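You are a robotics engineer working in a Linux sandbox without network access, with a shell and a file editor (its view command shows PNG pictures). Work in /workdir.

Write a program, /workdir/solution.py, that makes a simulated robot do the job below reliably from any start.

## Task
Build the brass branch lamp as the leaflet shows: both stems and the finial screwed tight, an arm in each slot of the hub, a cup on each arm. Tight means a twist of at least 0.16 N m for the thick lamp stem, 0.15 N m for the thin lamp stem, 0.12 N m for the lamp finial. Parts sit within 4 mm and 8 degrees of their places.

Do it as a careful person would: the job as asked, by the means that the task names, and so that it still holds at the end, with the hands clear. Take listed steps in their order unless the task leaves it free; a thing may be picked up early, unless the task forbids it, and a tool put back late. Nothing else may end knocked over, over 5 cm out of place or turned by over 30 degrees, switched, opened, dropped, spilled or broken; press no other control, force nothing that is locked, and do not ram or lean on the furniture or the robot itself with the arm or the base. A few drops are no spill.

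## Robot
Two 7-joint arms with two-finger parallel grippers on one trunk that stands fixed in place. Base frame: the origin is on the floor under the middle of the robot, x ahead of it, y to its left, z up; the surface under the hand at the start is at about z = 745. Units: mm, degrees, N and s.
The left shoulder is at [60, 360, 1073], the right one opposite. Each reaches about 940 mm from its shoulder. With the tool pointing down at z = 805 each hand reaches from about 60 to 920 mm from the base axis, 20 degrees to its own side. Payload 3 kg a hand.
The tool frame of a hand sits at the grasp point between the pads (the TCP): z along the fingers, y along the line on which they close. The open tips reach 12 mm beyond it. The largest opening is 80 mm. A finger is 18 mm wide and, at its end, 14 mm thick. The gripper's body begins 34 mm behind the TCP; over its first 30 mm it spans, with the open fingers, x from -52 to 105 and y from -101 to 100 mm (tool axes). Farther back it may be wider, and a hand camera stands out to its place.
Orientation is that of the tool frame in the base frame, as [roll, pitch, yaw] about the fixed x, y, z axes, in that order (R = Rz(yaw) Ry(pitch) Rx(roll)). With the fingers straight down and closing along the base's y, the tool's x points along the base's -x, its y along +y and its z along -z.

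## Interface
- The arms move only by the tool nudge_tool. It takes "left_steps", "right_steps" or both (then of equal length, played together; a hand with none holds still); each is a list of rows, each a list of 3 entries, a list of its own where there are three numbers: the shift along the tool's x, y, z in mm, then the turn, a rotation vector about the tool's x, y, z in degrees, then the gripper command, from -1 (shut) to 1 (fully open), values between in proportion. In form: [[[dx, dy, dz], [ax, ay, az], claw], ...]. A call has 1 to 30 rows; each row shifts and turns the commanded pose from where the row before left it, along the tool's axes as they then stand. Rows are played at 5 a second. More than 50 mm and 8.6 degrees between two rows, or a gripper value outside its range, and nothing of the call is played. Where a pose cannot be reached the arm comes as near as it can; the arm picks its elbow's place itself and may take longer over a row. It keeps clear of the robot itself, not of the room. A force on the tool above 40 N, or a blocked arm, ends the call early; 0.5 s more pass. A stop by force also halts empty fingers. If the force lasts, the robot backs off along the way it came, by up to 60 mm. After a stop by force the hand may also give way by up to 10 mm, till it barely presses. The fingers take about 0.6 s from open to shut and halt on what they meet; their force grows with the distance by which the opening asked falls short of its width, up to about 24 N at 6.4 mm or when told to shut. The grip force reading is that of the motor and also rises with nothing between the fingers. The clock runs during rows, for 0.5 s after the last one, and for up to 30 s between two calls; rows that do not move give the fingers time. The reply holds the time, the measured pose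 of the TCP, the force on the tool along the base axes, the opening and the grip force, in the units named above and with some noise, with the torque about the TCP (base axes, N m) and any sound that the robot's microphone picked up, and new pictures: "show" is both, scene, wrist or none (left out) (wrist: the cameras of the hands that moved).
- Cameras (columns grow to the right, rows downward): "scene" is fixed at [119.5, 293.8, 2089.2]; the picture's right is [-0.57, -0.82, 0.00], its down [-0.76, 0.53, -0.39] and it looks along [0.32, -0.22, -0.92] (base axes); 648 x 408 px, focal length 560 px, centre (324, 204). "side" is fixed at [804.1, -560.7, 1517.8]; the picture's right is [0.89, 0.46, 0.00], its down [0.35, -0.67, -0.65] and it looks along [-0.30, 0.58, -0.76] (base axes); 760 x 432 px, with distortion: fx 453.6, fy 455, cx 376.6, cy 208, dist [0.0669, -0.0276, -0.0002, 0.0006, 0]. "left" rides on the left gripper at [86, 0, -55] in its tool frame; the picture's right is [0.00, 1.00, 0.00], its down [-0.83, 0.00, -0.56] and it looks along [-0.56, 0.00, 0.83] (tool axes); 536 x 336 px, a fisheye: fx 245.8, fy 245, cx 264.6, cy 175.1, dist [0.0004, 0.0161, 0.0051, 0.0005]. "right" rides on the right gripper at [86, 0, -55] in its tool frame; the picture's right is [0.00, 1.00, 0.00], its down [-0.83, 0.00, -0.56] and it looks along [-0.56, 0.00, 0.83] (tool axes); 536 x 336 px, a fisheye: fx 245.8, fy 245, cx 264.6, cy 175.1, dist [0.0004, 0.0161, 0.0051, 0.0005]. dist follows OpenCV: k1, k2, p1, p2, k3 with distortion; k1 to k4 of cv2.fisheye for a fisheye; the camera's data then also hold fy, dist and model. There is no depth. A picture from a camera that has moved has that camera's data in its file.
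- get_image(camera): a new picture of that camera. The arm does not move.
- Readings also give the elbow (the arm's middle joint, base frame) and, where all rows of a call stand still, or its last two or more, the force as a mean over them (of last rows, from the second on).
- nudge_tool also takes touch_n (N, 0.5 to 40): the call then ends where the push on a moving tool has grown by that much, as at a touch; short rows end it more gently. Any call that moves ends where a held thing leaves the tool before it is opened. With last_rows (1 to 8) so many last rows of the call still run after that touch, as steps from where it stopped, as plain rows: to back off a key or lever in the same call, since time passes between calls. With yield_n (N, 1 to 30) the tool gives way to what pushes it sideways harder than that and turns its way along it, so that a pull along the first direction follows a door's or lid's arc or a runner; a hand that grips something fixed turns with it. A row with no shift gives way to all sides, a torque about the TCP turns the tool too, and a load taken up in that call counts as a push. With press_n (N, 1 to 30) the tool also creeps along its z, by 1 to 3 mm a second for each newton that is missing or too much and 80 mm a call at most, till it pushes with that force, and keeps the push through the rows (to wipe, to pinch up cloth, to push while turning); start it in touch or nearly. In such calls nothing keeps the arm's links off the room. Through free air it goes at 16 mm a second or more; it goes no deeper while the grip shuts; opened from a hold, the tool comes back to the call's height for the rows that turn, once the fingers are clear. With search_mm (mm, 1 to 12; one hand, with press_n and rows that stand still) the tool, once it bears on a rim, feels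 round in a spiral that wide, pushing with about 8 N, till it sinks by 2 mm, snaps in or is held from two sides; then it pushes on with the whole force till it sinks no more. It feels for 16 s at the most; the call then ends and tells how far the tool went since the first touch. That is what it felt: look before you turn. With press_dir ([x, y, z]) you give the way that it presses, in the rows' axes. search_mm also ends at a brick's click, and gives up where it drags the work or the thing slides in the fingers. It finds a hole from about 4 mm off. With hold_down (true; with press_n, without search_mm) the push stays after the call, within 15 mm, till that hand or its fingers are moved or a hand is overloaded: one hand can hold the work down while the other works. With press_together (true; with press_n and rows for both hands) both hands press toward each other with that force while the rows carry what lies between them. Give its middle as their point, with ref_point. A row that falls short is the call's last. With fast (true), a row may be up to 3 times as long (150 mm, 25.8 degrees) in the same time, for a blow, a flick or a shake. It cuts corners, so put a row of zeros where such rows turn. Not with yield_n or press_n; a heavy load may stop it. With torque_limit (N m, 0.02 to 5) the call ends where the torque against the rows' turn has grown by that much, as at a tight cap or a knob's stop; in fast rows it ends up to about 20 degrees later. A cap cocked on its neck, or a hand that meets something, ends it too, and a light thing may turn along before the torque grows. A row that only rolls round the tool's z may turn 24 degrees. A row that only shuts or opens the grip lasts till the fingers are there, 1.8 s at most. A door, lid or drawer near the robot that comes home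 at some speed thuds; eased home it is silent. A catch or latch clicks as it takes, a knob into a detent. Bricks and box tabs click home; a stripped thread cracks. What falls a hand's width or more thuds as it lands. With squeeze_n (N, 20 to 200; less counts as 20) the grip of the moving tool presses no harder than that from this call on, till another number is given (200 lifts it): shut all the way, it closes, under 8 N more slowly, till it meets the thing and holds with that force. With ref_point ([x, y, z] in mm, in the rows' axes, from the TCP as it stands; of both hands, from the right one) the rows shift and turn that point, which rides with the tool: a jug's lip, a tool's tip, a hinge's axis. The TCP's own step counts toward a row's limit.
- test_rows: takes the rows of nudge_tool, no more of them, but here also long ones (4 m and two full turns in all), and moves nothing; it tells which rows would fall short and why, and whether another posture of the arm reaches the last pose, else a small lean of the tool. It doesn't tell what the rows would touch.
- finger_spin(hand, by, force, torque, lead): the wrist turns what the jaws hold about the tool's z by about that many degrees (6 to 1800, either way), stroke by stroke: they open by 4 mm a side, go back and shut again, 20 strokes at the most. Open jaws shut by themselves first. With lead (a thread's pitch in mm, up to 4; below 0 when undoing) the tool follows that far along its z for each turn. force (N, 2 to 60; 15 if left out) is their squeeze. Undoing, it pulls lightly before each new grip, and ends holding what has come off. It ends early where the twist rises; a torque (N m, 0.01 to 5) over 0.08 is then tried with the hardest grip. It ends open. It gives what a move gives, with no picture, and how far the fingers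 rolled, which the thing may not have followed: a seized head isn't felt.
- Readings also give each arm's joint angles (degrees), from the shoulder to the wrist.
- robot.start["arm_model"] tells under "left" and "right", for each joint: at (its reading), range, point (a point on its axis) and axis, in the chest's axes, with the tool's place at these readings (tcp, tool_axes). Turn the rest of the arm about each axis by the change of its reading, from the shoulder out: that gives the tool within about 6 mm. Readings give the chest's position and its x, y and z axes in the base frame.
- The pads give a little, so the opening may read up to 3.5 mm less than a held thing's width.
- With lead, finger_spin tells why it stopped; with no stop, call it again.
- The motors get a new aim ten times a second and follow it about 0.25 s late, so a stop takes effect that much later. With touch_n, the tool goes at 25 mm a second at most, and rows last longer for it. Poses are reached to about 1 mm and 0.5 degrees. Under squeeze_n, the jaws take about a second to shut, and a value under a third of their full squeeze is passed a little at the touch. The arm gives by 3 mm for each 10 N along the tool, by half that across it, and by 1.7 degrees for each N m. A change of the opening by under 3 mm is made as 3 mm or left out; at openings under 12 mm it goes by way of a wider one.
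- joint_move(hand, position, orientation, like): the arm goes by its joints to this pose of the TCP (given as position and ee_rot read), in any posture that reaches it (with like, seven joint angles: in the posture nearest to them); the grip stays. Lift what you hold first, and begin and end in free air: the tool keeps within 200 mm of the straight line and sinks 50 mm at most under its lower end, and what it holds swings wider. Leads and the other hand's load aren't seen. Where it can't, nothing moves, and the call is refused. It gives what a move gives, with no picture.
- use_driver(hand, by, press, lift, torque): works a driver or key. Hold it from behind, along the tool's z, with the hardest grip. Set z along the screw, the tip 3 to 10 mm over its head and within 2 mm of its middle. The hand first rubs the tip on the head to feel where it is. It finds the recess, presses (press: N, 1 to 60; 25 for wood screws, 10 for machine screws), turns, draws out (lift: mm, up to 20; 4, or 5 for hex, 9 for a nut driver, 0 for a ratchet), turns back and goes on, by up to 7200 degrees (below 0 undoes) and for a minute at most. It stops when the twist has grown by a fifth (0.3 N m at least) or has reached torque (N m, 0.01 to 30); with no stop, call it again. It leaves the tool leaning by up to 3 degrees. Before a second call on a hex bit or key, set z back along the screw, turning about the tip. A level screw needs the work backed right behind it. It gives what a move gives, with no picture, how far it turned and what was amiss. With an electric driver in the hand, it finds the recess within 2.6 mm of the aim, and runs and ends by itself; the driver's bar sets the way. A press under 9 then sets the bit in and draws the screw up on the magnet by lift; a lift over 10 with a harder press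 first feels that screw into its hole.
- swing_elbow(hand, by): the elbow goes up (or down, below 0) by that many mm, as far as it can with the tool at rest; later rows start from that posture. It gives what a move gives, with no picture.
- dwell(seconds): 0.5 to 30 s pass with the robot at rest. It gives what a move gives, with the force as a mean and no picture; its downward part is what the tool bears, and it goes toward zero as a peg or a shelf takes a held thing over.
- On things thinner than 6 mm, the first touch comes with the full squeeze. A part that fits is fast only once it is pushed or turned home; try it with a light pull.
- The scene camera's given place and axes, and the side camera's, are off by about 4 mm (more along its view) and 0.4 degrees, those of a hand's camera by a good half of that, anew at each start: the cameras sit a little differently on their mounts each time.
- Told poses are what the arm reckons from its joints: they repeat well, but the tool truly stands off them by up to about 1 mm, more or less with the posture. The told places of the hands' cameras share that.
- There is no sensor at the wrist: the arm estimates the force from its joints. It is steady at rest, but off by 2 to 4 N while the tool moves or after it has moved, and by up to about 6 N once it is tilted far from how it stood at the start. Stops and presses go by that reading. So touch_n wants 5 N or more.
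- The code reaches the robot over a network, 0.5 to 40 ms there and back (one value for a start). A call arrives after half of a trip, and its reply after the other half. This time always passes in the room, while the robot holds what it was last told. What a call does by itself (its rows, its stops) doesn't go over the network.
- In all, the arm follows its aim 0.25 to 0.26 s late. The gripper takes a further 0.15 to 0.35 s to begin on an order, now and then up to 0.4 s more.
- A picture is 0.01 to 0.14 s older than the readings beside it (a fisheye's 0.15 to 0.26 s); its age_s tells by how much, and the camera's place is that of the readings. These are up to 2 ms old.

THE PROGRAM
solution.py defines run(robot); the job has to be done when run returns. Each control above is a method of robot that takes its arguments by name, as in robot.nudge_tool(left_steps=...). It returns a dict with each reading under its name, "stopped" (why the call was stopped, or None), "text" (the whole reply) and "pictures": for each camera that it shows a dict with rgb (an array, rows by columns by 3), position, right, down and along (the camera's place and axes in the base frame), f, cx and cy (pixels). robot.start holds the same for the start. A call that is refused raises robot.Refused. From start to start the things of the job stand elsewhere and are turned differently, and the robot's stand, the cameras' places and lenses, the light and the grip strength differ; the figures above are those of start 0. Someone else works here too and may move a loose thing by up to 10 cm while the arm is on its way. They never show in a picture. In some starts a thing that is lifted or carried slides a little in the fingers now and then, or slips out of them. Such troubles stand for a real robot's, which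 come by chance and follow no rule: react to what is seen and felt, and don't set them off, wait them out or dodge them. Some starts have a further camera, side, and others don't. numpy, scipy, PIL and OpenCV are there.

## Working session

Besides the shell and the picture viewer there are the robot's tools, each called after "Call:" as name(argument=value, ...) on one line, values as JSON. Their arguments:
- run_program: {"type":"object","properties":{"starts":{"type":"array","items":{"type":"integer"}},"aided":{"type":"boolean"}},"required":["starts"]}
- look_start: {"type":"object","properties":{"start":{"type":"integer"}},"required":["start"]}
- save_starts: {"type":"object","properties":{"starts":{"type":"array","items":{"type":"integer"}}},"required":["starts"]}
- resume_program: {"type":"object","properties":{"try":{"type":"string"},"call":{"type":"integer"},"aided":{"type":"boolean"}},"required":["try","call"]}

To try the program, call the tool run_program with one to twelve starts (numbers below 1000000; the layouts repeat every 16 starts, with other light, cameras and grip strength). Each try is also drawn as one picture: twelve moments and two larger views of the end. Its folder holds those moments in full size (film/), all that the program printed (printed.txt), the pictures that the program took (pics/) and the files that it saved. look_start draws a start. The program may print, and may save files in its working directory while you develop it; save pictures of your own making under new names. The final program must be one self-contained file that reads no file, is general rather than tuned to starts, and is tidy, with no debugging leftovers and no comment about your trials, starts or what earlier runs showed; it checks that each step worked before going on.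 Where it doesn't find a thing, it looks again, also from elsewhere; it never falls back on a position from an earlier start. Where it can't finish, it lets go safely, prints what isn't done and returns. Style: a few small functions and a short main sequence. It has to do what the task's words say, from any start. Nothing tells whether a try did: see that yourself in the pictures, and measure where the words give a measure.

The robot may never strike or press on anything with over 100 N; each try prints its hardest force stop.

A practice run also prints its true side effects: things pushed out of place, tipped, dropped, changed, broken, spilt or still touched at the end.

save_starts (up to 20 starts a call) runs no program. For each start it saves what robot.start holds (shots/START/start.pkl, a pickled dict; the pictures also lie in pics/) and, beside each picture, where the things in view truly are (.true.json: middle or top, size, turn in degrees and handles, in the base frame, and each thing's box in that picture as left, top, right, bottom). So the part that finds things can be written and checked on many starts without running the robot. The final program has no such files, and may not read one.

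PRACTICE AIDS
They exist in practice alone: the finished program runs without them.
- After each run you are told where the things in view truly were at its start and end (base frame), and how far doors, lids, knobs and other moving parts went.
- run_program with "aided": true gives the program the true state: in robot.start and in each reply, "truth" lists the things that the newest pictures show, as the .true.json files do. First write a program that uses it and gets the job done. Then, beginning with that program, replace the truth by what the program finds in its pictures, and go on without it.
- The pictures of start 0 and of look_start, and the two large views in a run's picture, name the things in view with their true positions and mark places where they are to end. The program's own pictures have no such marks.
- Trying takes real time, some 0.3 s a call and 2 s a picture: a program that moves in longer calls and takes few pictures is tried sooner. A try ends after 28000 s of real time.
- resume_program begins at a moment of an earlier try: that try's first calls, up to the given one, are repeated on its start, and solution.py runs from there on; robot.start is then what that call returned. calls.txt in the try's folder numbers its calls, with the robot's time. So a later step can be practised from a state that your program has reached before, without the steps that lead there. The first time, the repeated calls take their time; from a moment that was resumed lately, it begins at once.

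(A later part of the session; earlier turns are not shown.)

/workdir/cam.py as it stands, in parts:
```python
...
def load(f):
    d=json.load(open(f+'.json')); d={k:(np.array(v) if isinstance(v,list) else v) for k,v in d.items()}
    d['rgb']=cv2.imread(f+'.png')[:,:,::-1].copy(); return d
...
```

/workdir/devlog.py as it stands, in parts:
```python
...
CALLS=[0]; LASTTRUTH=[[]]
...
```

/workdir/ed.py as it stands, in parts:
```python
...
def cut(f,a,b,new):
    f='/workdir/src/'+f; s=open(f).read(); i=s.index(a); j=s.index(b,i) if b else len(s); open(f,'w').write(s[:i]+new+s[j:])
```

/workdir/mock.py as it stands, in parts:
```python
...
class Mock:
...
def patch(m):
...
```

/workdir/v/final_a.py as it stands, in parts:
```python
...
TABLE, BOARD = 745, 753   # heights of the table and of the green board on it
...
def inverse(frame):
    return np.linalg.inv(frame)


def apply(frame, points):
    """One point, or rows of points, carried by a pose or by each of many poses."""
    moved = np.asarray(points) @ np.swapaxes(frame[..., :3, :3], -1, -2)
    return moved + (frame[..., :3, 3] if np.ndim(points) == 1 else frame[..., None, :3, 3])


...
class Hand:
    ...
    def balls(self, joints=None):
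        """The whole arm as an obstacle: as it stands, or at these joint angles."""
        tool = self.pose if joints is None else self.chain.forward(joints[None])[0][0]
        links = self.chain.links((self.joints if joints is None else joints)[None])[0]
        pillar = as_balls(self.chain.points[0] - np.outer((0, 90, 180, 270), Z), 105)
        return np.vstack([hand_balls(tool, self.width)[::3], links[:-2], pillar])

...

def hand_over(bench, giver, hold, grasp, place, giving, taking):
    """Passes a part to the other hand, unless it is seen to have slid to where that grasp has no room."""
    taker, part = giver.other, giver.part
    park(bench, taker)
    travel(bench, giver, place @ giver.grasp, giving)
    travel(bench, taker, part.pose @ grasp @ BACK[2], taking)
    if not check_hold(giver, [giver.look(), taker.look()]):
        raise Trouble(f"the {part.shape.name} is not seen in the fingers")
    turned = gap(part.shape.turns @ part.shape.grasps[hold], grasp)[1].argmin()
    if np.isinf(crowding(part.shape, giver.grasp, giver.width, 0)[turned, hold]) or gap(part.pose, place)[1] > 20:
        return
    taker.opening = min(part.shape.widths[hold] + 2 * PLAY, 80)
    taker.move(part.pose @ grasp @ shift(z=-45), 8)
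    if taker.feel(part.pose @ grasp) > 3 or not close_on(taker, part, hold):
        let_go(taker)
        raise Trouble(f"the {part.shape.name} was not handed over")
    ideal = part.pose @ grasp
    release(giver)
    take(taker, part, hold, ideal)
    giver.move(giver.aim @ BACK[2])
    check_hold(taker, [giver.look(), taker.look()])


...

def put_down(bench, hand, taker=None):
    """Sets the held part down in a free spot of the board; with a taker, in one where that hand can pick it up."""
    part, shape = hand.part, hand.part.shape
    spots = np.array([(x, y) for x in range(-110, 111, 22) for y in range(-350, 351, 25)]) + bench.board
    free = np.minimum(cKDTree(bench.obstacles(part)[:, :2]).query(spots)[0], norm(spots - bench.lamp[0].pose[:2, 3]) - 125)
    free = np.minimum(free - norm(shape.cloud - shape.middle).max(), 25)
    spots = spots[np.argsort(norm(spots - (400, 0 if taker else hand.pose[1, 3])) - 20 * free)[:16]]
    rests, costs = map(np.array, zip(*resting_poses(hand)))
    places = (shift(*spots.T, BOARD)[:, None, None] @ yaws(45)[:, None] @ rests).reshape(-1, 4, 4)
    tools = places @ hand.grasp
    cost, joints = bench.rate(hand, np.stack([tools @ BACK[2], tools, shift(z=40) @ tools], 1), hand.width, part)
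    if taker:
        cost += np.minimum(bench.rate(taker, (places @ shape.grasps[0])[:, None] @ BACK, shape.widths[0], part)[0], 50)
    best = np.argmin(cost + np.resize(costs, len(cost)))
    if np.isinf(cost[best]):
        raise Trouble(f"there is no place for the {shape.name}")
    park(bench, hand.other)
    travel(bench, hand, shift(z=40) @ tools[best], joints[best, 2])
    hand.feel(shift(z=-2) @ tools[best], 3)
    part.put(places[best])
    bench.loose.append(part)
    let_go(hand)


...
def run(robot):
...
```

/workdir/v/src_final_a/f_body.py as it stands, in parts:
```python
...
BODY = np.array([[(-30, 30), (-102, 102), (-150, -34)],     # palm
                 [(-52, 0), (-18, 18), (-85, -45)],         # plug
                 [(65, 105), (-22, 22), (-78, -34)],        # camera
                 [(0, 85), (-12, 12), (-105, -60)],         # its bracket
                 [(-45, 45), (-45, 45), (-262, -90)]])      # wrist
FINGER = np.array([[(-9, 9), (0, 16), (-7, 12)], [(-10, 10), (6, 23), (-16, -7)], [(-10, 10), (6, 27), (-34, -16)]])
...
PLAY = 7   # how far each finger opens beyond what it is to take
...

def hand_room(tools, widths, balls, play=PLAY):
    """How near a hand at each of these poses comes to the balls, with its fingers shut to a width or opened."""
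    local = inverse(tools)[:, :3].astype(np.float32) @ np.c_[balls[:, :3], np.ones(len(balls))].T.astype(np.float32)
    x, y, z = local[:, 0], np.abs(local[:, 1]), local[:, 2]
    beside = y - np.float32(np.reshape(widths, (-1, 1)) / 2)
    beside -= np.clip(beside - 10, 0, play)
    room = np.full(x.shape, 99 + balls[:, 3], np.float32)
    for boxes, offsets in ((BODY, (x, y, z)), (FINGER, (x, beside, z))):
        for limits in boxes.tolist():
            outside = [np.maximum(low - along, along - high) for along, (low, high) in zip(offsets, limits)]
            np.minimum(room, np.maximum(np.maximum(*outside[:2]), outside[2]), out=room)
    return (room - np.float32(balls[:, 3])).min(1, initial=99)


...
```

```bash
cd /workdir; cat mock.py; cat diag.py; cat alldiag.sh; cat mem.py; cat ed.py; cat build.py
```

```text
"""kinematic mock: vision replaced by truth + noise"""
import sys,os
os.environ['LOGNAME_']=os.environ.get('MLOG','/workdir/v/mock.log')
import dev
from dev import *
dev.time=type('T',(),{'sleep':staticmethod(lambda s:None),'time':staticmethod(time.time)})
rng=np.random.default_rng(0)
SH={s.name:s for s in KIT}
class TP:
    def __init__(s,shape,T): s.shape=shape; s.T=T; s.by={}; s.fixed=False
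def layout(n):
    res=pickle.load(open('/workdir/v/res.pkl','rb')); n%=16
    tr=truth(n); bd=[(671,79),(671,79),(671,129),(571,79),(571,79),(571,79),(621,29),(671,79),(621,29),(671,-21),(571,29),(671,29),(571,129),(621,129),(571,79),(621,29)][n]
    if n in res: parts=[TP(SH[k],T) for k,T in res[n][1]]
    else:
        parts=[TP(FOOT,shift(bd[0]+20,bd[1],BOARD))]
        ref=[(k,T) for r in res.values() for k,T in r[1]]
        for t in tr:
            ks=[s for s in KIT if s.name.split()[0] in t['name'].replace('lamp ','').split() and s is not FOOT]
            if not ks: continue
            sh=ks[0]
            if t['tilt']<5 and sh is not ARM: T=turn(Z,t['yaw'])
            elif sh is ARM: T=turn(Z,t['yaw'])@(ARM.rests[0] if t['tilt']<5 else ARM.rests[1] if t['tilt']<20 else ARM.rests[2+len(parts)%2])
            else: T=turn(Z,t['yaw'])@sh.rests[1]
            c=apply(T,sh.middle); T=shift(*(np.array(t['centre'])-c))@T
            if not(sh is ARM and t['tilt']<5): T=shift(z=BOARD-apply(T,sh.cloud)[:,2].min())@T
            parts.append(TP(sh,T))
    return np.array(bd,float),parts
class Mock:
    class Refused(Exception): pass
    def __init__(s,n):
        s.start=pickle.load(open(f'/workdir/shots/{n%16}/start.pkl','rb')); s.board,s.parts=layout(n)
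        s.ch={k:Chain(s.start,k) for k in('left','right')}; s.q={k:c.at.copy() for k,c in s.ch.items()}
        s.aim={k:s.T(k) for k in s.ch}; s.w={k:80. for k in s.ch}; s.t=0; s.hits=[]; s.n=0; s.pics=0; s.hook=None
    def T(s,k): return s.ch[k].forward(s.q[k][None])[0][0]
    def reply(s,stopped=None,**x):
        r=dict(t=s.t,stopped=stopped,text='',pictures={}); s.n+=1
        for k in s.ch:
            T=s.T(k); r.update({k+'_position':T[:3,3].tolist(),k+'_ee_rot':Rotation.from_matrix(T[:3,:3]).as_euler('xyz',degrees=True).round(2).tolist(),k+'_joint angles':s.q[k].tolist(),k+'_grip_width':s.w[k],k+'_force':[0,0,0],k+'_wrist_torque':[0,0,0],k+'_grasp_force':0})
        r.update(x)
        if s.hook: s.hook(s)
        return r
    def track(s,k,G):
        c=s.ch[k]; q=s.q[k]
        for i in range(4):
            T,p,a=(x[0] for x in c.forward(q[None])); e=np.r_[(G-T)[:3,3]/300,np.radians(rotation_vector(G@inverse(T)))]
            J=np.hstack([np.cross(a,T[:3,3]-p)/300,a]).T
            q=q+np.degrees(J.T@np.linalg.solve(J@J.T+1e-4*np.eye(6),e))
            rg=np.array(s.start['arm_model'][k]['range']); q=np.clip(q,rg[:,0],rg[:,1])
        s.setq(k,q)
    def setq(s,k,q):
        s.q[k]=q; T=s.T(k)
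        for p in s.parts:
            if k in p.by and not p.fixed: p.T=T@p.by[k]
            elif k in p.by and p.shape is THICK:
                d=(T@p.by[k]-p.T)[:3,3]*[1,1,0]
                if norm(d)>3:
                    for o in s.parts:
                        if o.fixed or o.shape is FOOT: o.T=shift(*d)@o.T
        o='left' if k=='right' else 'right'
        things=[(p.shape.name,as_balls(apply(p.T,p.shape.cloud[::2]))) for p in s.parts if k not in p.by and norm(p.T[:3,3]-T[:3,3])<380]
        things+=[('fixed',np.vstack([BLOCKS,LEAFLET])+[*s.board,BOARD,0]),('other',np.vstack([s.ch[o].links(s.q[o][None])[0][:-2],hand_balls(s.T(o),s.w[o])[::2]]))]
        allb=np.vstack([b for _,b in things]); L=s.ch[k].links(q[None])
        if hand_room(T[None],s.w[k],allb,0)[0]<-0.8 or ball_room(L,allb[::3])[0]<0:
            for n,b in things:
                r=min(hand_room(T[None],s.w[k],b,0)[0],ball_room(L,b)[0])
                if r<-0.8 and not(n=='dish' and r>-1.5): s.hits.append((s.n+1,k[0],n,round(float(r),1)))
        z=apply(T,np.vstack([BODY_CORNERS,finger_points(s.w[k],FINGER_CORNERS)]))[:,2].min()
        if z<TABLE-2: s.hits.append((s.n+1,k[0],'floor',round(z-BOARD,1)))
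    def claw(s,k,w):
        T=s.T(k)
        for p in s.parts:
            if k in p.by and w>s.w[k]:
                del p.by[k]
        if w<s.w[k]:
            for p in s.parts:
                l=apply(inverse(T)@p.T,p.shape.cloud[norm(p.shape.cloud[:,:2])<(9.5 if p.shape is DISH and s.w[k]<50 else 999)]); l=l[(abs(l[:,0])<9)&(l[:,2]<12)&(l[:,2]>-7)&(abs(l[:,1])<s.w[k]/2+1)]
                if len(l)>2 and np.ptp(l[:,1])>w:
                    if not p.fixed and not p.by and p.T[2,3]<800:
                        rs=turn(box(range(-15,16,1),[0],range(-18,19,1)).astype(float)); ws=np.ptp(apply(rs,l)[...,1],axis=1)+gap(rs,np.eye(4))[1]*(.03 if p.shape in (ARM,THICK,THIN) else .3)
                        c=shift(*l.mean(0)); r=c@rs[ws.argmin()]@inverse(c); l=apply(r,l); r=shift(y=-(l[:,1].max()+l[:,1].min())/2)@r; p.T=T@r@inverse(T)@p.T
                    w=np.ptp(l[:,1]); p.by[k]=inverse(T)@p.T
        s.w[k]=w
    def nudge_tool(s,left_steps=None,right_steps=None,fast=False,touch_n=None,**x):
        k='left' if left_steps else 'right'; rows=left_steps or right_steps; assert 0<len(rows)<=30
        for d,a,g in rows:
            roll=abs(a[0])+abs(a[1])<.01
            assert norm(d)<=(150 if fast else 50) and norm(a)<=(25.8 if fast else 24 if roll else 8.6) and -1<=g<=1,(d,a,g)
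            w=(g+1)*40
            if abs(w-s.w[k])>.1 and not(w<s.w[k] and any(k in p.by for p in s.parts)): s.claw(k,w); s.t+=.6*(norm(d)==0)
            s.aim[k]=s.aim[k]@shift(*d)@turn(np.array(a,float)); s.t+=max(.2,norm(d)/25 if touch_n else 0)
            if norm(d)+norm(a)>0: s.track(k,s.aim[k])
        s.t+=.5; g=gap(s.T(k),s.aim[k])
        if g[0]>2 or g[1]>2: s.hits.append((s.n+1,k[0],'short',np.round(g,1)))
        r=s.reply()
        return r
    def joint_move(s,hand,position,orientation,like):
        G=pose(Rotation.from_euler('xyz',orientation,degrees=True).as_matrix(),position); q0=s.q[hand]; q=np.array(like)
        g=gap(s.ch[hand].forward(q[None])[0][0],G); assert g[0]<60 and g[1]<30,g
        q=s.ch[hand].solve(G[None],q)[0][0]
        s.t+=.7+max(abs(q-q0).max()/42,norm(G[:3,3]-s.T(hand)[:3,3])/250)
        for qq in np.linspace(q0,q,3+int(abs(q-q0).max()/6))[1:]: s.setq(hand,qq)
        s.track(hand,G); s.aim[hand]=G
        return s.reply()
    def get_image(s,camera): s.t+=.3; s.pics+=1; return s.reply(pictures={camera:None})
    def finger_spin(s,hand,**k):
        s.t+=120; T=s.T(hand); p=min(s.parts,key=lambda p:norm(apply(p.T,p.shape.grasps[0][:3,3])-T[:3,3]))
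        if p.fixed: return s.reply(text='twist rose to the torque',**{'fingers rolled':100})
        p.fixed=True
        d=shift(z=-p.shape.thread+.5); p.T=d@p.T; s.aim[hand]=d@T; s.track(hand,s.aim[hand]); return s.reply(text='twist rose to the torque',**{'fingers rolled':1100})
    def dwell(s,seconds): s.t+=seconds+.5; return s.reply()
def patch(m):
    dev.View=lambda p,h,*a:type('V',(),dict(told=np.eye(4),frame=np.eye(4),hand=h))(); dev.find_board=lambda v:m.board; dev.landmarks=lambda b:[]; dev.calibrate=lambda *a:np.zeros((3,6)); dev.Brass=lambda *a:None
    def mounted(p): return p.fixed or p.T[2,3]>800
    dev.search=lambda brass,views,shape,count,*a:[p.T for p in m.parts if p.shape is shape and not p.by and not mounted(p)][:count]
    def fit(shape,guess,views,doubt,pivot=None,*a,**k):
        if getattr(shape,'dark',0): return Fit(guess,.9,50-gap(guess,[p for p in m.parts if p.shape is HUB][0].T)[1]%72)
        sh=shape if isinstance(shape,Shape) else FOOT
        p=min((p for p in m.parts if p.shape is sh),key=lambda p:norm(apply(p.T-guess,sh.middle)))
        if norm(apply(p.T-guess,sh.middle))>15: return Fit(guess,.1,0)
        T=p.T
        if sh is FOOT: T=pose(guess[:3,:3],T[:3,3])
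        elif sh is not ARM:
            d=inverse(T)@guess; T=T@turn(Z,np.degrees(np.arctan2(d[1,0],d[0,0])))
        return Fit(T,.9,50)
    dev.fit=dev.locate=fit
if __name__=='__main__':
    for n in map(int,sys.argv[1:]):
        m=Mock(n); patch(m); dev.CALLS[0]=0; dev.log('=========== start',n); t=time.time()
        print('--- start',n,m.board); dev.run(m)
        hits={}
        for h in m.hits: hits[h[:3]]=h[3] if h[2]=='short' else min(hits.get(h[:3],0),h[3])
        print('   sim %.0f s, calls %d, pics %d, real %.0f s'%(m.t,m.n,m.pics,time.time()-t),hits)
"""mock up to the first trouble, then explain"""
import mock,sys,dev,traceback
from mock import *
def which(bench,hand,tool,q,w,without,play=0):
    out=[]
    things=[(p.shape.name+('*' if p in bench.lamp else ''),as_balls(p.cloud)) for p in bench.loose+bench.lamp if p is not without]+[('blocks',BLOCKS+[*bench.board,BOARD,0]),('leaflet',LEAFLET+[*bench.board,BOARD,0]),('other',hand.other.balls())]
    L=hand.chain.links(q[None])
    for n,b in things:
        a,c=hand_room(tool[None],w,b,play)[0],ball_room(L,b)[0]
        if min(a,c)<14: out.append('%s %s%.0f'%(n,'hand' if a<c else 'link',min(a,c)))
    return out
def stop(bench):
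    raise SystemExit
dev.on_trouble=stop
_t=dev.travel
def travel(bench,hand,goal,joints):
    try: _t(bench,hand,goal,joints)
    except Trouble:
        print(' caller',traceback.extract_stack()[-2].name,hand.name,hand.part and hand.part.shape.name,'\n from',brief(hand.pose),hand.joints.round(),which(bench,hand,hand.pose,hand.joints,hand.width,None),'\n to  ',brief(goal),joints.round(),which(bench,hand,goal,joints,hand.width,None),'\n other',brief(hand.other.pose),'lamp',bench.lamp[0].pose[:2,3]); raise
dev.travel=travel
_b=dev.next_pick
def next_pick(bench,shape,least):
    try: return _b(bench,shape,least)
    except Trouble:
        parts=[p for p in bench.loose if p.shape is shape]; hands=bench.hands; earlier=None
        print(' lamp',bench.lamp[0].pose[:2,3],len(bench.lamp),'least',[np.isfinite(v).sum() for v in least.values()],'earlier',earlier is not None)
        for part in parts:
            print(' part',brief(part.pose)); tools,cost,holds,turns=approaches(bench,part,PLAIN)
            for hand in hands:
                q,aw=hand.chain.reach(tools); ok=np.isfinite(aw); w=part.shape.widths[holds]
                r=np.full(len(tools),-99.); r[ok]=bench.room(hand,tools[ok],q[ok],w[ok],bench.obstacles(part))
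                for i in np.argsort(-r)[:2]:
                    if ok[i]: print('   ',hand.name,'hold',holds[i],'least %.0f room %.1f'%(least[hand][holds[i]],r[i]),which(bench,hand,tools[i],q[i],w[i],part,PLAY))
                print('   ',hand.name,'reachable',ok.sum(),'of',len(ok))
        raise
dev.next_pick=next_pick
for n in map(int,sys.argv[1:]):
    t=time.time(); m=Mock(n); patch(m); dev.CALLS[0]=0; print('--- start',n,m.board)
    try: dev.run(m)
    except SystemExit: pass
    print('  sim %.0f cpu %.0f'%(m.t,time.time()-t),{h[:3]:h[3] for h in sorted(m.hits,key=lambda h:-np.min(h[3]))})
export OMP_NUM_THREADS=1 OPENBLAS_NUM_THREADS=1
(MLOG=v/m1.log python3 diag.py ${1:-0 1 2 3 4 5 6 7} > v/o1.txt 2>&1 &  MLOG=v/m2.log python3 diag.py ${2:-8 9 10 11 12 13 14 15} > v/o2.txt 2>&1; wait); cat v/o1.txt v/o2.txt | sed 's/  */ /g' | cut -c1-200
import mock,sys,dev,tracemalloc,resource
from mock import *
peak={}
def wrap(name):
    f=getattr(dev,name)
    def g(*a,**k):
        base=tracemalloc.get_traced_memory()[0]; tracemalloc.reset_peak(); r=f(*a,**k)
        peak[name]=max(peak.get(name,0),(tracemalloc.get_traced_memory()[1]-base)>>20); return r
    setattr(dev,name,g)
for n in ('hand_room','ball_room'): wrap(n)
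tracemalloc.start()
m=Mock(int(sys.argv[1])); patch(m); dev.run(m); print(peak,'maxrss MB',resource.getrusage(0).ru_maxrss>>10)
def sub(f,a,b,n=1):
    f='/workdir/src/'+f; s=open(f).read(); assert s.count(a)>=1,(f,a); open(f,'w').write(s.replace(a,b) if n==0 else s.replace(a,b,n))
def cut(f,a,b,new):
    f='/workdir/src/'+f; s=open(f).read(); i=s.index(a); j=s.index(b,i) if b else len(s); open(f,'w').write(s[:i]+new+s[j:])
"""python3 build.py dev|final [extra.py]  -> solution.py"""
import glob,sys,re
mode=sys.argv[1]
files=sorted(glob.glob('/workdir/src/*.py'))
if mode=='final':
    text=''.join(l for f in files for l in open(f) if '#DEV' not in l)
else:
    text=open(files[0]).read()+open('/workdir/devlog.py').read()+''.join(open(f).read() for f in files[1:])
    for f in sys.argv[2:]+['/workdir/x_wrap.py']: text+='\n'+open(f).read()
compile(text,'solution.py','exec')
open('/workdir/solution.py','w').write(text); print(len(text.split('\n')),'lines')
```

```bash
cd /workdir; cat src/c_vision.py src/d_search.py
```

```text
# ---------------------------------------------------------------- pictures

MOUNT = pose(np.transpose([[0, 1, 0], [-0.829, 0, -0.559], [-0.559, 0, 0.829]]), [86, 0, -55])
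BRASS_COLOUR = np.array([0.76, 0.6, 0.25])
BRASS, DARK = 3, 4   # a view's layers after red, green and blue
FAR = 2000

# A fitted pose, the share of the outline that matches, and by how many the matching points outnumber the others.
Fit = namedtuple("Fit", "pose support merit")


def distance_to(boxes, eye, rays):
    """How far the rays of an eye go till they meet one of the boxes, other than its own housing."""
    rays, distance = np.float32(np.moveaxis(rays @ eye[:3, :3].T, -1, 0)), FAR
    for limits in np.float32(boxes - eye[:3, 3:]):
        ends = limits.T[..., None, None] / rays
        near, far = ends.min(0).max(0), ends.max(0).min(0)
        distance = np.minimum(distance, np.where((15 < near) & (near < far), near, FAR))
    return np.float32(distance)


class View:
    """One picture of a hand's camera; solids are the poses and boxes of the hands, which hide what lies behind them."""

    def __init__(self, picture, hand, solids=()):
        self.hand = hand
        self.told = pose(np.transpose([picture[k] for k in ("right", "down", "along")]), picture["position"])
        self.focal = np.array([picture["f"], picture["fy"]])
        self.centre = np.array([picture["cx"], picture["cy"]])
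        self.bend = np.r_[picture["dist"][3::-1], 1]
        rgb = cv2.GaussianBlur(picture["rgb"].astype(np.float32), (0, 0), 0.5)
        red, green, blue = cv2.split(rgb + 3)
        brass = 0.5 + (np.minimum(0.58 * green, 0.8 * green - 0.21 * red) - blue) / green / 0.2
        glare = np.min([(green - 215) / 25, (green - blue - 12) / 12, (15 - np.abs(green - red)) / 8 + 1], 0)
        dark = 2 - 3 * red / cv2.morphologyEx(red, cv2.MORPH_CLOSE, np.ones((21, 21)))
        self.layers = np.dstack([rgb, np.clip(np.maximum(brass, glare), 0, 1), np.clip(dark, 0, 1)])
        spots = (np.dstack(np.indices(green.shape)[::-1]) - self.centre) / self.focal
        self.depth = np.float32(FAR * (norm(spots) < 1.12))
        self.depth[[0, 1, -2, -1]] = self.depth[:, [0, 1, -2, -1]] = 0
        angles = norm(spots[::2, ::2])[..., None] + 1e-6
        bent = angles / np.polyval(self.bend, np.minimum(angles, 1.1) ** 2)
        rays = np.dstack([spots[::2, ::2] / angles * np.sin(bent), np.cos(bent)])
        for place, boxes in solids:
            self.depth = np.minimum(self.depth, cv2.resize(distance_to(boxes, inverse(place) @ self.frame, rays),
                                                           green.shape[::-1], interpolation=cv2.INTER_NEAREST))
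        self.open = self.depth == FAR

    @property
    def frame(self):
        return self.told @ self.hand.camera_error

    def project(self, points):
        frame = self.frame
        local = (points - frame[:3, 3]) @ frame[:3, :3]
        off = np.hypot(local[..., 0], local[..., 1]) + 1e-9
        angle = np.arctan2(off, local[..., 2])
        scale = angle * np.polyval(self.bend, np.minimum(angle, 1.4) ** 2) / off
        return self.centre + self.focal * local[..., :2] * scale[..., None]


def sample(layers, pixels):
    return cv2.remap(np.ascontiguousarray(layers), pixels.astype(np.float32), None, cv2.INTER_LINEAR)


def rim(view, shape, place):
    """Points on the outline of a shape, in its own frame, and their outward normals in the picture."""
    pixels = view.project(apply(place, shape.corners)).astype(np.float32)
    hulls = [first + cv2.convexHull(pixels[first:last], returnPoints=False)[:, 0] for first, last in shape.spans]
    tail, head = np.concatenate(hulls), np.concatenate([np.roll(hull, -1) for hull in hulls])
    run = pixels[head] - pixels[tail]
    length = norm(run) + 1e-9
    normals = run[:, ::-1] * [1, -1] / length[:, None]
    ends = np.cumsum(length)
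    marks = np.arange(0, ends[-1], max(2, ends[-1] / 900))
    edge = np.searchsorted(ends, marks)
    share = ((ends[edge] - marks) / length[edge])[:, None]
    spots = pixels[head[edge]] - share * run[edge]
    beyond = (spots + 0.2 * normals[edge]) @ normals.T - (pixels[tail] * normals).sum(1)
    starts = np.cumsum([0] + [len(hull) for hull in hulls[:-1]])
    points = share * shape.corners[tail[edge]] + (1 - share) * shape.corners[head[edge]]
    keep = np.maximum.reduceat(beyond, starts, axis=1).min(1) > 0
    keep &= norm(apply(place, points) - view.frame[:3, 3]) < sample(view.depth, np.rint(spots)[None])[0]
    return points[keep], normals[edge[keep]]


def find_edges(view, pixels, normals, reach, dark):
    """How far along each normal the shape ends, whether that edge is plain, and whether brass hides it."""
    offsets = np.arange(-reach - 2, reach + 2.1, 0.5)
    spots = pixels[:, None] + offsets[:, None] * normals[:, None]
    profile = sample(view.layers, spots)
    change = profile[:, 5:-3, :3] - profile[:, 3:-5, :3]
    gleam = 0 if dark else change @ BRASS_COLOUR
    change = np.sqrt(np.maximum((change ** 2).sum(2) - 0.9 * gleam ** 2, 0))
    inside = profile[..., DARK if dark else BRASS]
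    step = np.maximum(inside[:, :-8], inside[:, 2:-6]) - np.minimum(inside[:, 8:], inside[:, 6:-2])
    score = change / (change.max(1, keepdims=True) + 1e-6) * np.clip(2 * step - 0.4, 0, 1)
    score /= 1 + (offsets[4:-4] / (1.5 * reach)) ** 2
    best = np.clip(score.argmax(1), 1, score.shape[1] - 2)
    before, peak, after = (score[np.arange(len(best)), best + i] for i in (-1, 0, 1))
    fine = np.clip((after - before) / (2 * (2 * peak - before - after) + 1e-6), -1, 1)
    middle = len(offsets) // 2
    hidden = (profile[:, middle - 3:middle + 5, BRASS].min(1) > 0.5) & (not dark)
    return offsets[4 + best] + 0.5 * fine, peak > 0.3, hidden


def measure(view, shape, place, reach):
    """Weighted errors along an outline, their slopes and points, and how many points match and how many should."""
    local, normals = rim(view, shape, place)
    if not len(local) or shape.dark and apply(inverse(place), view.frame[:3, 3])[2] < 50:
        return np.zeros(0), np.zeros((0, 3)), np.zeros((0, 3)), 0, 0
    points = apply(place, local)
    pixels = view.project(points + np.vstack([np.zeros(3), 0.1 * np.eye(3)])[:, None])
    error, plain, hidden = find_edges(view, pixels[0], normals, reach, shape.dark)
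    weight = plain / np.sqrt(1 + (error / (0.22 * reach)) ** 2) / (0.4 + 0.2 * reach)
    weight *= np.clip(2.4 - 2 * np.abs(error) / reach, 0, 1)
    slopes = ((pixels[1:] - pixels[0]) * normals).sum(2).T / 0.1
    good = plain & (np.abs(error) < 1.3)
    measure.last = pixels[0], normals, error, weight   #DEV
    return weight * error, weight[:, None] * slopes, points, good.sum(), (good | ~hidden).sum()


def change_slopes(slopes, points, frame):
    """The slopes for shifts along and turns about a frame's axes."""
    turns = np.radians(np.cross(points - frame[:3, 3], slopes))
    return np.hstack([slopes @ frame[:3, :3], turns @ frame[:3, :3]])


def changed(change):
    return shift(*change[:3]) @ turn(change[3:])


def fit(shape, guess, views, doubt, pivot=None, start=np.zeros(6), reaches=(8, 6, 5, 4, 3, 3)):
    """Fits a shape to the views; doubt is the uncertainty of the guess along and about the axes of the pivot."""
    pivot = pose(position=apply(guess, shape.middle)) if pivot is None else pivot
    prior, change = np.diag(np.array([*doubt, 0.3]) ** -2), start   # the last unknown is by how much the shape looks too fat
    for reach in reaches:
        place = pivot @ changed(change) @ inverse(pivot) @ guess
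        errors, slopes, points, good, seen = zip(*[measure(view, outline, place, reach)
                                                   for view in views for outline in shape.outlines])
        slopes = np.vstack(slopes)
        slopes = np.c_[change_slopes(slopes, np.vstack(points), pivot @ shift(*change[:3])), norm(slopes)]
        pull = slopes.T @ np.concatenate(errors) - prior[:, :6] @ change
        change = change + np.linalg.solve(slopes.T @ slopes + prior, pull)[:6]
    return Fit(pivot @ changed(change) @ inverse(pivot) @ guess, sum(good) / (sum(seen) + 12), 2 * sum(good) - sum(seen))


def locate(shape, guess, views, doubt, pivot=None):
    """Like fit, but where the outline matches badly it also starts from poses round the guess."""
    best = fit(shape, guess, views, doubt, pivot)
    for start in np.random.default_rng(0).uniform(-2.5, 2.5, (24, 6)) * doubt:
        if best.support > 0.72:
            break
        other = fit(shape, guess, views, doubt, pivot, start)
        best = other if other.merit > best.merit + 5 else best
    return best


# ---------------------------------------------------------------- finding the parts

class Brass:
    """How surely each small cell over the board is brass, from what several views show along it."""

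    CELL = np.array([2.0, 2.0, 4.0])

    def __init__(self, views, board):
        self.origin = np.r_[board - [300, 600], TABLE - 4]
        size = (300, 600, 29)
        axes = [self.origin[i] + 2 * (np.arange(0, size[i], 4) + 1.5) for i in (0, 1)]
        coarse = np.stack(np.meshgrid(self.origin[2] + 4 * np.arange(size[2]), *axes, indexing="ij"), -1)
        total, count = np.zeros((2, size[2], size[0], size[1]), np.float32)
        for view in views:
            brass = cv2.dilate(view.layers[..., BRASS], np.ones((2, 2))) * view.open
            layers = np.dstack([brass, view.open]).astype(np.float32)
            for level, pixels in enumerate(view.project(coarse[..., [1, 2, 0]]).astype(np.float32)):
                seen = sample(layers, cv2.resize(pixels, None, fx=4, fy=4))
                total[level] += seen[..., 0]
                count[level] += seen[..., 1]
        self.cells = np.ascontiguousarray(np.moveaxis((total / np.maximum(count, 2)) ** 2, 0, 2))
        self.free = np.zeros(size[:2], bool)
        self.free[45:240, 45:-45] = True
        self.claimed = []   # the middles of the parts found

    def index(self, offsets):
        return np.rint(offsets / self.CELL).astype(int) @ (np.array(self.cells.strides) // 4)

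    def columns(self, points):
        return tuple(np.rint((points[:, :2] - self.origin[:2]) / 2).astype(int).T)

    def claim(self, shape, place):
        """Marks the brass of a part as explained; tells whether the part is a new one."""
        middle = apply(place, shape.middle)
        if any(norm(middle - other) < 8 for other in self.claimed):
            return False
        self.claimed.append(middle)
        for x, y in zip(*self.columns(apply(place, shape.cloud))):
            self.free[max(x - 1, 0):x + 2, max(y - 1, 0):y + 2] = False
        return True

    def match(self, shape, attitude, floor):
        """Scores and poses of a part that rests in this way, one for each place where it might."""
        core = apply(attitude, shape.core)
        points = apply(attitude, shape.cloud) - core
        around = np.vstack(apply(yaws(45), 5 * X)[:, None] + points)
        around = around[cKDTree(points[:, :2]).query(around[:, :2])[0] > 4.3]
        turns = turn(Z, np.arange(0, shape.step if abs(attitude[2, 2]) > 0.9999 else 360, 8))
        inner, outer = (self.index(apply(turns, np.random.default_rng(0).choice(p, 70))) for p in (points, around))
        height = floor - points[:, 2].min()
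        cells = np.argwhere((self.cells[:, :, round((height - self.origin[2]) / 4)] > 0.4) & self.free)
        spots = np.c_[cells * 2 + self.origin[:2], np.full(len(cells), height)]
        flat, anchors = self.cells.ravel(), self.index(spots - self.origin)[:, None]
        spot, yaw = np.nonzero(flat[anchors[..., None] + inner[:, :12]].mean(2) > 0.45)
        scores = flat[anchors[spot] + inner[yaw]].mean(1) - flat[anchors[spot] + outer[yaw]].mean(1)
        keep = scores > 0.25
        return scores[keep], pose(position=spots[spot[keep]]) @ turns[yaw[keep]] @ shift(*-core) @ attitude


FLAT, ASKEW = [6, 6, 0.3, 0.3, 0.3, 15], [6, 6, 4, 7, 7, 15]


def fit_resting(shape, guess, views):
    """Fits a part that rests flat, or else one that leans on something."""
    best = fit(shape, guess, views, FLAT)
    if 0.3 < best.support < 0.85:
        askew = fit(shape, best.pose, views, ASKEW)
        best = max(best, askew._replace(merit=0.85 * askew.merit), key=lambda result: result.merit)
    return best


def search(brass, views, shape, wanted, floors, likely=np.zeros((0, 4, 4))):
    """Finds up to so many parts of a shape, trying the likely poses first; returns their poses."""
    matches = [brass.match(shape, attitude, floor) for attitude in shape.rests for floor in floors]
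    scores, poses = (np.concatenate(column) for column in zip((np.full(len(likely), 9), likely), *matches))
    favour = np.where(poses[:, 2, 2] > 0.999, 1.1, 1)
    scores, middles, found = scores * favour, apply(poses, shape.middle), []
    for _ in range(wanted + len(likely) + 4):
        scores *= brass.free[brass.columns(apply(poses, shape.core))]
        if len(found) == wanted or not scores.any():
            break
        near = np.flatnonzero((norm(middles - middles[scores.argmax()]) < 16) & (scores > 0.65 * scores.max()))
        top = scores.max()   #DEV
        fits = []
        while len(fits) < 8 and scores[near].any():
            best = near[scores[near].argmax()]
            result = fit_resting(shape, poses[best], views)
            fits.append(result._replace(merit=result.merit * favour[best]))
            distance, angle = gap(poses[near], poses[best])
            scores[near[(distance < 12) & (angle < 10)]] = 0
        best = max(fits, key=lambda result: result.merit)
        search.log.append((shape, best.pose, [round(float(f[1]), 2) for f in fits], top))  #DEV
        if best.support > 0.6 and brass.claim(shape, best.pose):
            found.append(best.pose)
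    return found
search.log = []  #DEV


def find_board(views):
    """The middle of the green board."""
    xs, ys = np.arange(200, 1100, 2.0), np.arange(-700, 800, 2.0)
    grid = np.stack(np.broadcast_arrays(xs[:, None], ys, BOARD), -1)
    votes = np.zeros(grid.shape[:2], np.float32)
    for view in views:
        red, green, blue = cv2.split(view.layers[..., :3])
        baize = (green > 1.25 * red + 3) & (green > 1.1 * blue)
        votes += sample(np.float32(np.where(baize, 1, -1) * view.open), view.project(grid))
    cover = cv2.blur(np.clip(votes, -1, 1), (401, 161), borderType=cv2.BORDER_CONSTANT)
    row, column = np.unravel_index(cover.argmax(), cover.shape)
    return np.array([xs[row], ys[column]])


def landmarks(brass):
    """Rough poses of the round parts that stand upright on the board."""
    found = []
    for shape in (FOOT, DISH, HUB, THICK, CUP):
        scores, poses = brass.match(shape, np.eye(4), BOARD)
        for _ in range(KIT[shape]):
            if scores.max(initial=0) > 0.5:
                found.append((shape, poses[scores.argmax()]))
                brass.claim(*found[-1])
                scores *= norm(poses[:, :2, 3] - found[-1][1][:2, 3]) > 35
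    return found


def calibrate(views, parts):
    """Finds how the cameras sit on their mounts, along with the poses of parts that stand on the board."""
    hands = list(dict.fromkeys(view.hand for view in views))
    prior = np.diag(np.array([3, 3, 4, 0.4, 0.4, 0.4] * len(hands) + [9, 9, 0.1, 0.1, 0.1, 20] * len(parts)) ** -2.0)
    change = np.zeros((len(hands) + len(parts), 6))
    for reach in (14, 12, 10, 8, 6, 4, 3, 3):
        normal, pull = prior.copy(), -prior @ change.ravel()
        for number, (shape, place) in enumerate(parts, len(hands)):
            place = shift(*change[number, :3]) @ place @ turn(change[number, 3:])
            for view in views:
                errors, slopes, points, good, seen = measure(view, shape, place, reach)
                if reach < 5 and good < 0.5 * seen:
                    continue
                rows = np.zeros((len(errors),) + change.shape)
                rows[:, number] = change_slopes(slopes, points, pose(position=place[:3, 3]))
                rows[:, hands.index(view.hand)] = -change_slopes(slopes, points, view.frame)
                rows = rows.reshape(len(errors), change.size)
                normal += rows.T @ rows
                pull += rows.T @ errors
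        change += np.linalg.solve(normal, pull).reshape(-1, 6)
        for hand, error in zip(hands, change):
            hand.camera_error = changed(error)
    return change  #DEV
```

```bash
cd /workdir; cat > /tmp/e1.py <<'EOF'
from ed import *
cut('f_body.py','def hand_room','', '''def batches(count, size):
    """Slices of so many rows of that size, short enough to save memory."""
    step = 1 + 100_000 // (1 + size)
    return [slice(first, first + step) for first in range(0, count, step)]


def hand_room(tools, widths, balls, play=PLAY):
    """How near a hand at each of these poses comes to the balls, with its fingers shut to a width or opened."""
    frames, centres = np.float32(inverse(tools)[:, :3]), np.float32([*balls[:, :3].T, np.ones(len(balls))])
    halves, nearest = np.float32(np.broadcast_to(widths, len(tools))[:, None] / 2), np.zeros(len(tools))
    for rows in batches(len(tools), len(balls)):
        x, y, z = np.swapaxes(frames[rows] @ centres, 0, 1)
        beside = np.abs(y) - halves[rows]
        beside -= np.clip(beside - 10, 0, play)
        room = np.full(x.shape, 99 + balls[:, 3], np.float32)
        for boxes, offsets in ((BODY, (x, y, z)), (FINGER, (x, beside, z))):
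            for limits in boxes.tolist():
                outside = [np.maximum(low - along, along - high) for along, (low, high) in zip(offsets, limits)]
                np.minimum(room, np.maximum(np.maximum(*outside[:2]), outside[2]), out=room)
        nearest[rows] = (room - np.float32(balls[:, 3])).min(1, initial=99)
    return nearest


def ball_room(groups, balls):
    """How near each group of balls comes to the other balls."""
    centres, gaps = groups.reshape(-1, 4)[:, :3], np.zeros(groups.size // 4)
    for rows in batches(len(centres), len(balls)):
        gaps[rows] = (cdist(centres[rows], balls[:, :3]) - balls[:, 3]).min(1, initial=999)
    return (gaps.reshape(groups.shape[:2]) - groups[..., 3]).min(1)
''')
EOF
PYTHONPATH=. python3 /tmp/e1.py; cat dev.py | head -30; cat > expo.py <<'EOF'
"""where loads are while they are carried (mock)"""
import mock,sys,dev,traceback,resource,pickle
from mock import *
def stop(bench): raise SystemExit
dev.on_trouble=stop
_setq,_reply=Mock.setq,Mock.reply
def setq(s,k,q):
    _setq(s,k,q); s.buf+=[(p.shape.name,apply(p.T,p.shape.middle)) for p in s.parts if len(p.by)==1 and not p.fixed]
def reply(s,*a,**k):
    if not s.buf: s.buf=[(p.shape.name,apply(p.T,p.shape.middle)) for p in s.parts if len(p.by)==1 and not p.fixed]
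    names=[f.name for f in traceback.extract_stack()]
    who=next((n for n in names if n in('pick','hand_over','put_down','present','seat') and (n!='seat' or 'present' not in names)),'other')
    for name,x in s.buf: s.rec.append((who,name,min(s.t-s.t0,20)/len(s.buf),x[0]-s.board[0]+163,x[1]-s.board[1],x[2]-BOARD))
    s.buf=[]; s.t0=s.t
    return _reply(s,*a,**k)
Mock.setq,Mock.reply=setq,reply
for n in map(int,sys.argv[1:]):
    t=time.time(); m=Mock(n); m.buf=[]; m.rec=[]; m.t0=0; patch(m); dev.CALLS[0]=0; print('--- start',n,m.board,end=' ')
    try: dev.run(m)
    except SystemExit: pass
    pickle.dump(m.rec,open(f'v/expo{n}.pkl','wb'))
    print('  sim %.0f cpu %.0f rss %d'%(m.t,time.time()-t,resource.getrusage(0).ru_maxrss>>10),{h[:3]:h[3] for h in sorted(m.hits,key=lambda h:-np.min(h[3]))},flush=True)
EOF
cat > exposum.py <<'EOF'
import pickle,numpy as np,sys
R=[(n,)+r for n in range(16) for r in pickle.load(open(f'v/expo{n}.pkl','rb'))]
who=np.array([r[1] for r in R]); A=np.array([r[3:] for r in R]); N=np.array([r[0] for r in R])
def row(name,m):
    t,e,y,h=A[m].T
    print('%-10s t/run %5.0f'%(name,t.sum()/16),'edge<',*['%d: %5.1f'%(k,t[e<k].sum()/16) for k in(0,30,60,90,120)],' mean h %.0f'%((t*h).sum()/t.sum()),' risk %.2f'%((t*np.minimum(1,np.exp(-e/(10+.17*h)))).sum()/16))
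for w in sorted(set(who)): row(w,who==w)
row('all',who!='')
t,e,y,h=A.T; r=t*np.minimum(1,np.exp(-e/(10+.17*h))); print([round(r[N==n].sum()) for n in range(16)])
EOF
cat > allexpo.sh <<'EOF'
export OMP_NUM_THREADS=1 OPENBLAS_NUM_THREADS=1
(MLOG=v/m1.log python3 expo.py ${1:-0 1 2 3 4 5 6 7} > v/o1.txt 2>&1 &  MLOG=v/m2.log python3 expo.py ${2:-8 9 10 11 12 13 14 15} > v/o2.txt 2>&1; wait); cat v/o1.txt v/o2.txt | grep -v "lamp is built" | sed 's/  */ /g' | cut -c1-200; grep -c "lamp is built" v/o1.txt v/o2.txt; python3 exposum.py
EOF
rm -f v/m1.log v/m2.log; time bash allexpo.sh
```

```text
import glob,json,pickle,sys,os
def source(last='z'):
    return ''.join(open(f).read() for f in sorted(glob.glob('/workdir/src/*.py')) if os.path.basename(f)[0]<=last)
exec(compile(source(os.environ.get('LAST','z')),'<src>','exec'))
LOGNAME=os.environ.get('LOGNAME_','/dev/stdout'); exec(open('/workdir/devlog.py').read())
from tr import truth
from mont import mont
np.set_printoptions(precision=2,suppress=True,linewidth=170)
class Cam:
    def __init__(s,e=None): s.camera_error=np.eye(4) if e is None else changed(np.array(e))
def loadview(f,cam,w=80):
    d=json.load(open(f+'.json')); d['rgb']=cv2.imread(f+'.png')[:,:,::-1].copy()
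    T=pose(np.transpose([d[k] for k in ("right","down","along")]),d["position"])@inverse(MOUNT)
    v=View(d,cam,[(T,hand_boxes(w))]); v.name=f
    return v
def draw(v,items,s=3,roi=None,reach=3):
    im=cv2.resize((255*(np.clip(v.layers[...,2::-1],0,255)/255)**.7*(0.6+0.4*v.open[...,None])).astype('uint8'),None,fx=s,fy=s,interpolation=cv2.INTER_CUBIC)
    for sh,T in items:
        if not measure(v,sh,T,reach)[0].size: continue
        px,n,e,w=measure.last
        for p,nn,ee,ww in zip(px,n,e,w):
            cv2.circle(im,tuple(np.rint((p+.5)*s-.5).astype(int)),1 if s>2 else 0,(255,255,0) if ww>0 and abs(ee)<1.3 else (0,0,255),-1)
    if roi is not None:
        c=np.rint(v.project(np.array(roi[0],float))*s).astype(int); h=roi[1]
        im=np.pad(im,((1000,1000),(1000,1000),(0,0)))[c[1]+1000-h:c[1]+1000+h,c[0]+1000-h:c[0]+1000+h]
    return im
def dataset(s):
    cams={'left':Cam(),'right':Cam()}
    vs={n:[loadview(f[:-4],cams[n]) for f in sorted(glob.glob(f'runs/010_start{s}/pics/0*_{n}.png'))[1:9]] for n in cams}
    b=[float(x) for x in open(f'runs/010_start{s}/printed.txt').readline().split()[-2:]]
 sim 1241 cpu 35 rss 167 {}
 sim 1259 cpu 34 rss 172 {}
 sim 1282 cpu 37 rss 177 {}
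 sim 1267 cpu 34 rss 180 {}
 sim 1288 cpu 36 rss 183 {}
 sim 1220 cpu 35 rss 186 {}
 sim 1199 cpu 34 rss 190 {}
 sim 1300 cpu 38 rss 194 {(421, 'l', 'arm'): -1.4}
 sim 1174 cpu 37 rss 173 {}
 sim 1258 cpu 37 rss 173 {}
 sim 1185 cpu 35 rss 175 {}
 sim 1213 cpu 35 rss 180 {}
 sim 1224 cpu 38 rss 184 {}
 sim 1215 cpu 35 rss 187 {}
 sim 1246 cpu 36 rss 190 {}
 sim 1218 cpu 41 rss 193 {}
v/o1.txt:8
v/o2.txt:8
hand_over  t/run   179 edge< 0:   4.1 30:  10.0 60: 159.8 90: 167.0 120: 170.6  mean h 297  risk 75.28
pick       t/run    42 edge< 0:   0.2 30:   7.1 60:  12.2 90:  16.0 120:  22.4  mean h 27  risk 3.31
present    t/run   136 edge< 0:   0.3 30:   1.2 60:  32.0 90:  44.1 120:  63.8  mean h 227  risk 20.47
put_down   t/run     3 edge< 0:   0.0 30:   0.1 60:   0.7 90:   1.1 120:   2.2  mean h 67  risk 0.17
seat       t/run    87 edge< 0:   0.0 30:   0.0 60:   2.3 90:   5.7 120:  14.6  mean h 155  risk 2.43
all        t/run   448 edge< 0:   4.6 30:  18.4 60: 207.0 90: 234.0 120: 273.5  mean h 221  risk 101.66
[110, 122, 116, 110, 131, 93, 96, 121, 78, 101, 78, 93, 93, 90, 106, 89]
real	4m54.566s
user	8m52.462s
sys	0m3.176s
```

```bash
cd /workdir; for r in 029_start3 029_start4 029_start5 034_start45 035_start49; do echo "== $r"; grep -n "TROUBLE the .* slipped" runs/$r/log.txt | cut -d: -f1 | while read n; do head -n $n runs/$r/log.txt | grep -E "pick |handover|seat |TROUBLE" | tail -2 | cut -c1-150; head -n $n runs/$r/log.txt | grep -E "^ *[0-9]+ .*(left|right|L|R) " | tail -4 | cut -c1-170; tail -n +$n runs/$r/log.txt | grep -E "pick " | head -1 | cut -c1-150; echo; done; done; head -5 runs/037_start107/calls.txt | cut -c1-200; cat tl.py
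```

```text
== 029_start3
seat cup right [559.7  -4.9 882.2] yaw 68.9 tilt 0.0
TROUBLE the cup has slipped out
pick cup left hold 3 cost 29.0 [ 455.1 -226.3  764. ] yaw 14.5 tilt 66.2

== 029_start4
pick thick stem right hold 1 cost 26.1 [ 648.8 -244.3  770.5] yaw -135.3 tilt 89.9
TROUBLE the thick stem has slipped out
pick thick stem right hold 1 cost 26.1 [ 648.4 -243.7  770.4] yaw -145.6 tilt 90.0

pick arm left hold 43 cost 34.2 [461.8 244.7 758.3] yaw -94.9 tilt 90.0
TROUBLE the arm has slipped out
pick arm left hold 43 cost 34.1 [462.4 242.9 758.1] yaw -96.4 tilt 90.0

== 029_start5
pick arm left hold 18 cost 34.1 [427.6 395.  754.6] yaw -132.6 tilt 90.2
TROUBLE the arm has slipped out
pick arm left hold 18 cost 34.0 [430.8 395.1 754.5] yaw -137.2 tilt 90.1

== 034_start45
pick arm right hold 22 cost 25.8 [476.7 139.1 758.2] yaw -51.2 tilt 90.2
TROUBLE the arm has slipped out
pick arm right hold 22 cost 25.9 [473.1 141.9 758.3] yaw -58.0 tilt 90.2

== 035_start49
handover right to hold 0 cost 7.1 [561.  70. 990.] yaw 120.0 tilt 0.0
TROUBLE the thin stem has slipped out
pick thin stem right hold 1 cost 23.3 [729.6 -88.5 765.5] yaw 30.2 tilt 90.3

1 1.1 s nudge_tool
2 2.0 s nudge_tool
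3 3.3 s joint_move
4 4.8 s joint_move
5 5.1 s get_image
"""python3 tl.py RUN from to : tool poses of the pictures"""
import json,glob,sys,numpy as np
np.set_printoptions(precision=2,suppress=True)
M=np.eye(4); M[:3,:3]=np.transpose([[0, 1, 0], [-0.829, 0, -0.559], [-0.559, 0, 0.829]]); M[:3,3]=[86,0,-55]
for f in sorted(glob.glob('runs/%s/pics/*.json'%sys.argv[1]),key=lambda f:int(f.split('/')[-1].split('_')[0])):
    n=int(f.split('/')[-1].split('_')[0])
    if int(sys.argv[2])<=n<=int(sys.argv[3]) and n:
        j=json.load(open(f)); C=np.eye(4); C[:3,:3]=np.transpose([j['right'],j['down'],j['along']]); C[:3,3]=j['position']
        T=C@np.linalg.inv(M); print(f.split('/')[-1][:5],*T[:3,3].round().astype(int),'t%.0f'%np.degrees(np.arccos(-T[2,2])),end='; ')
```

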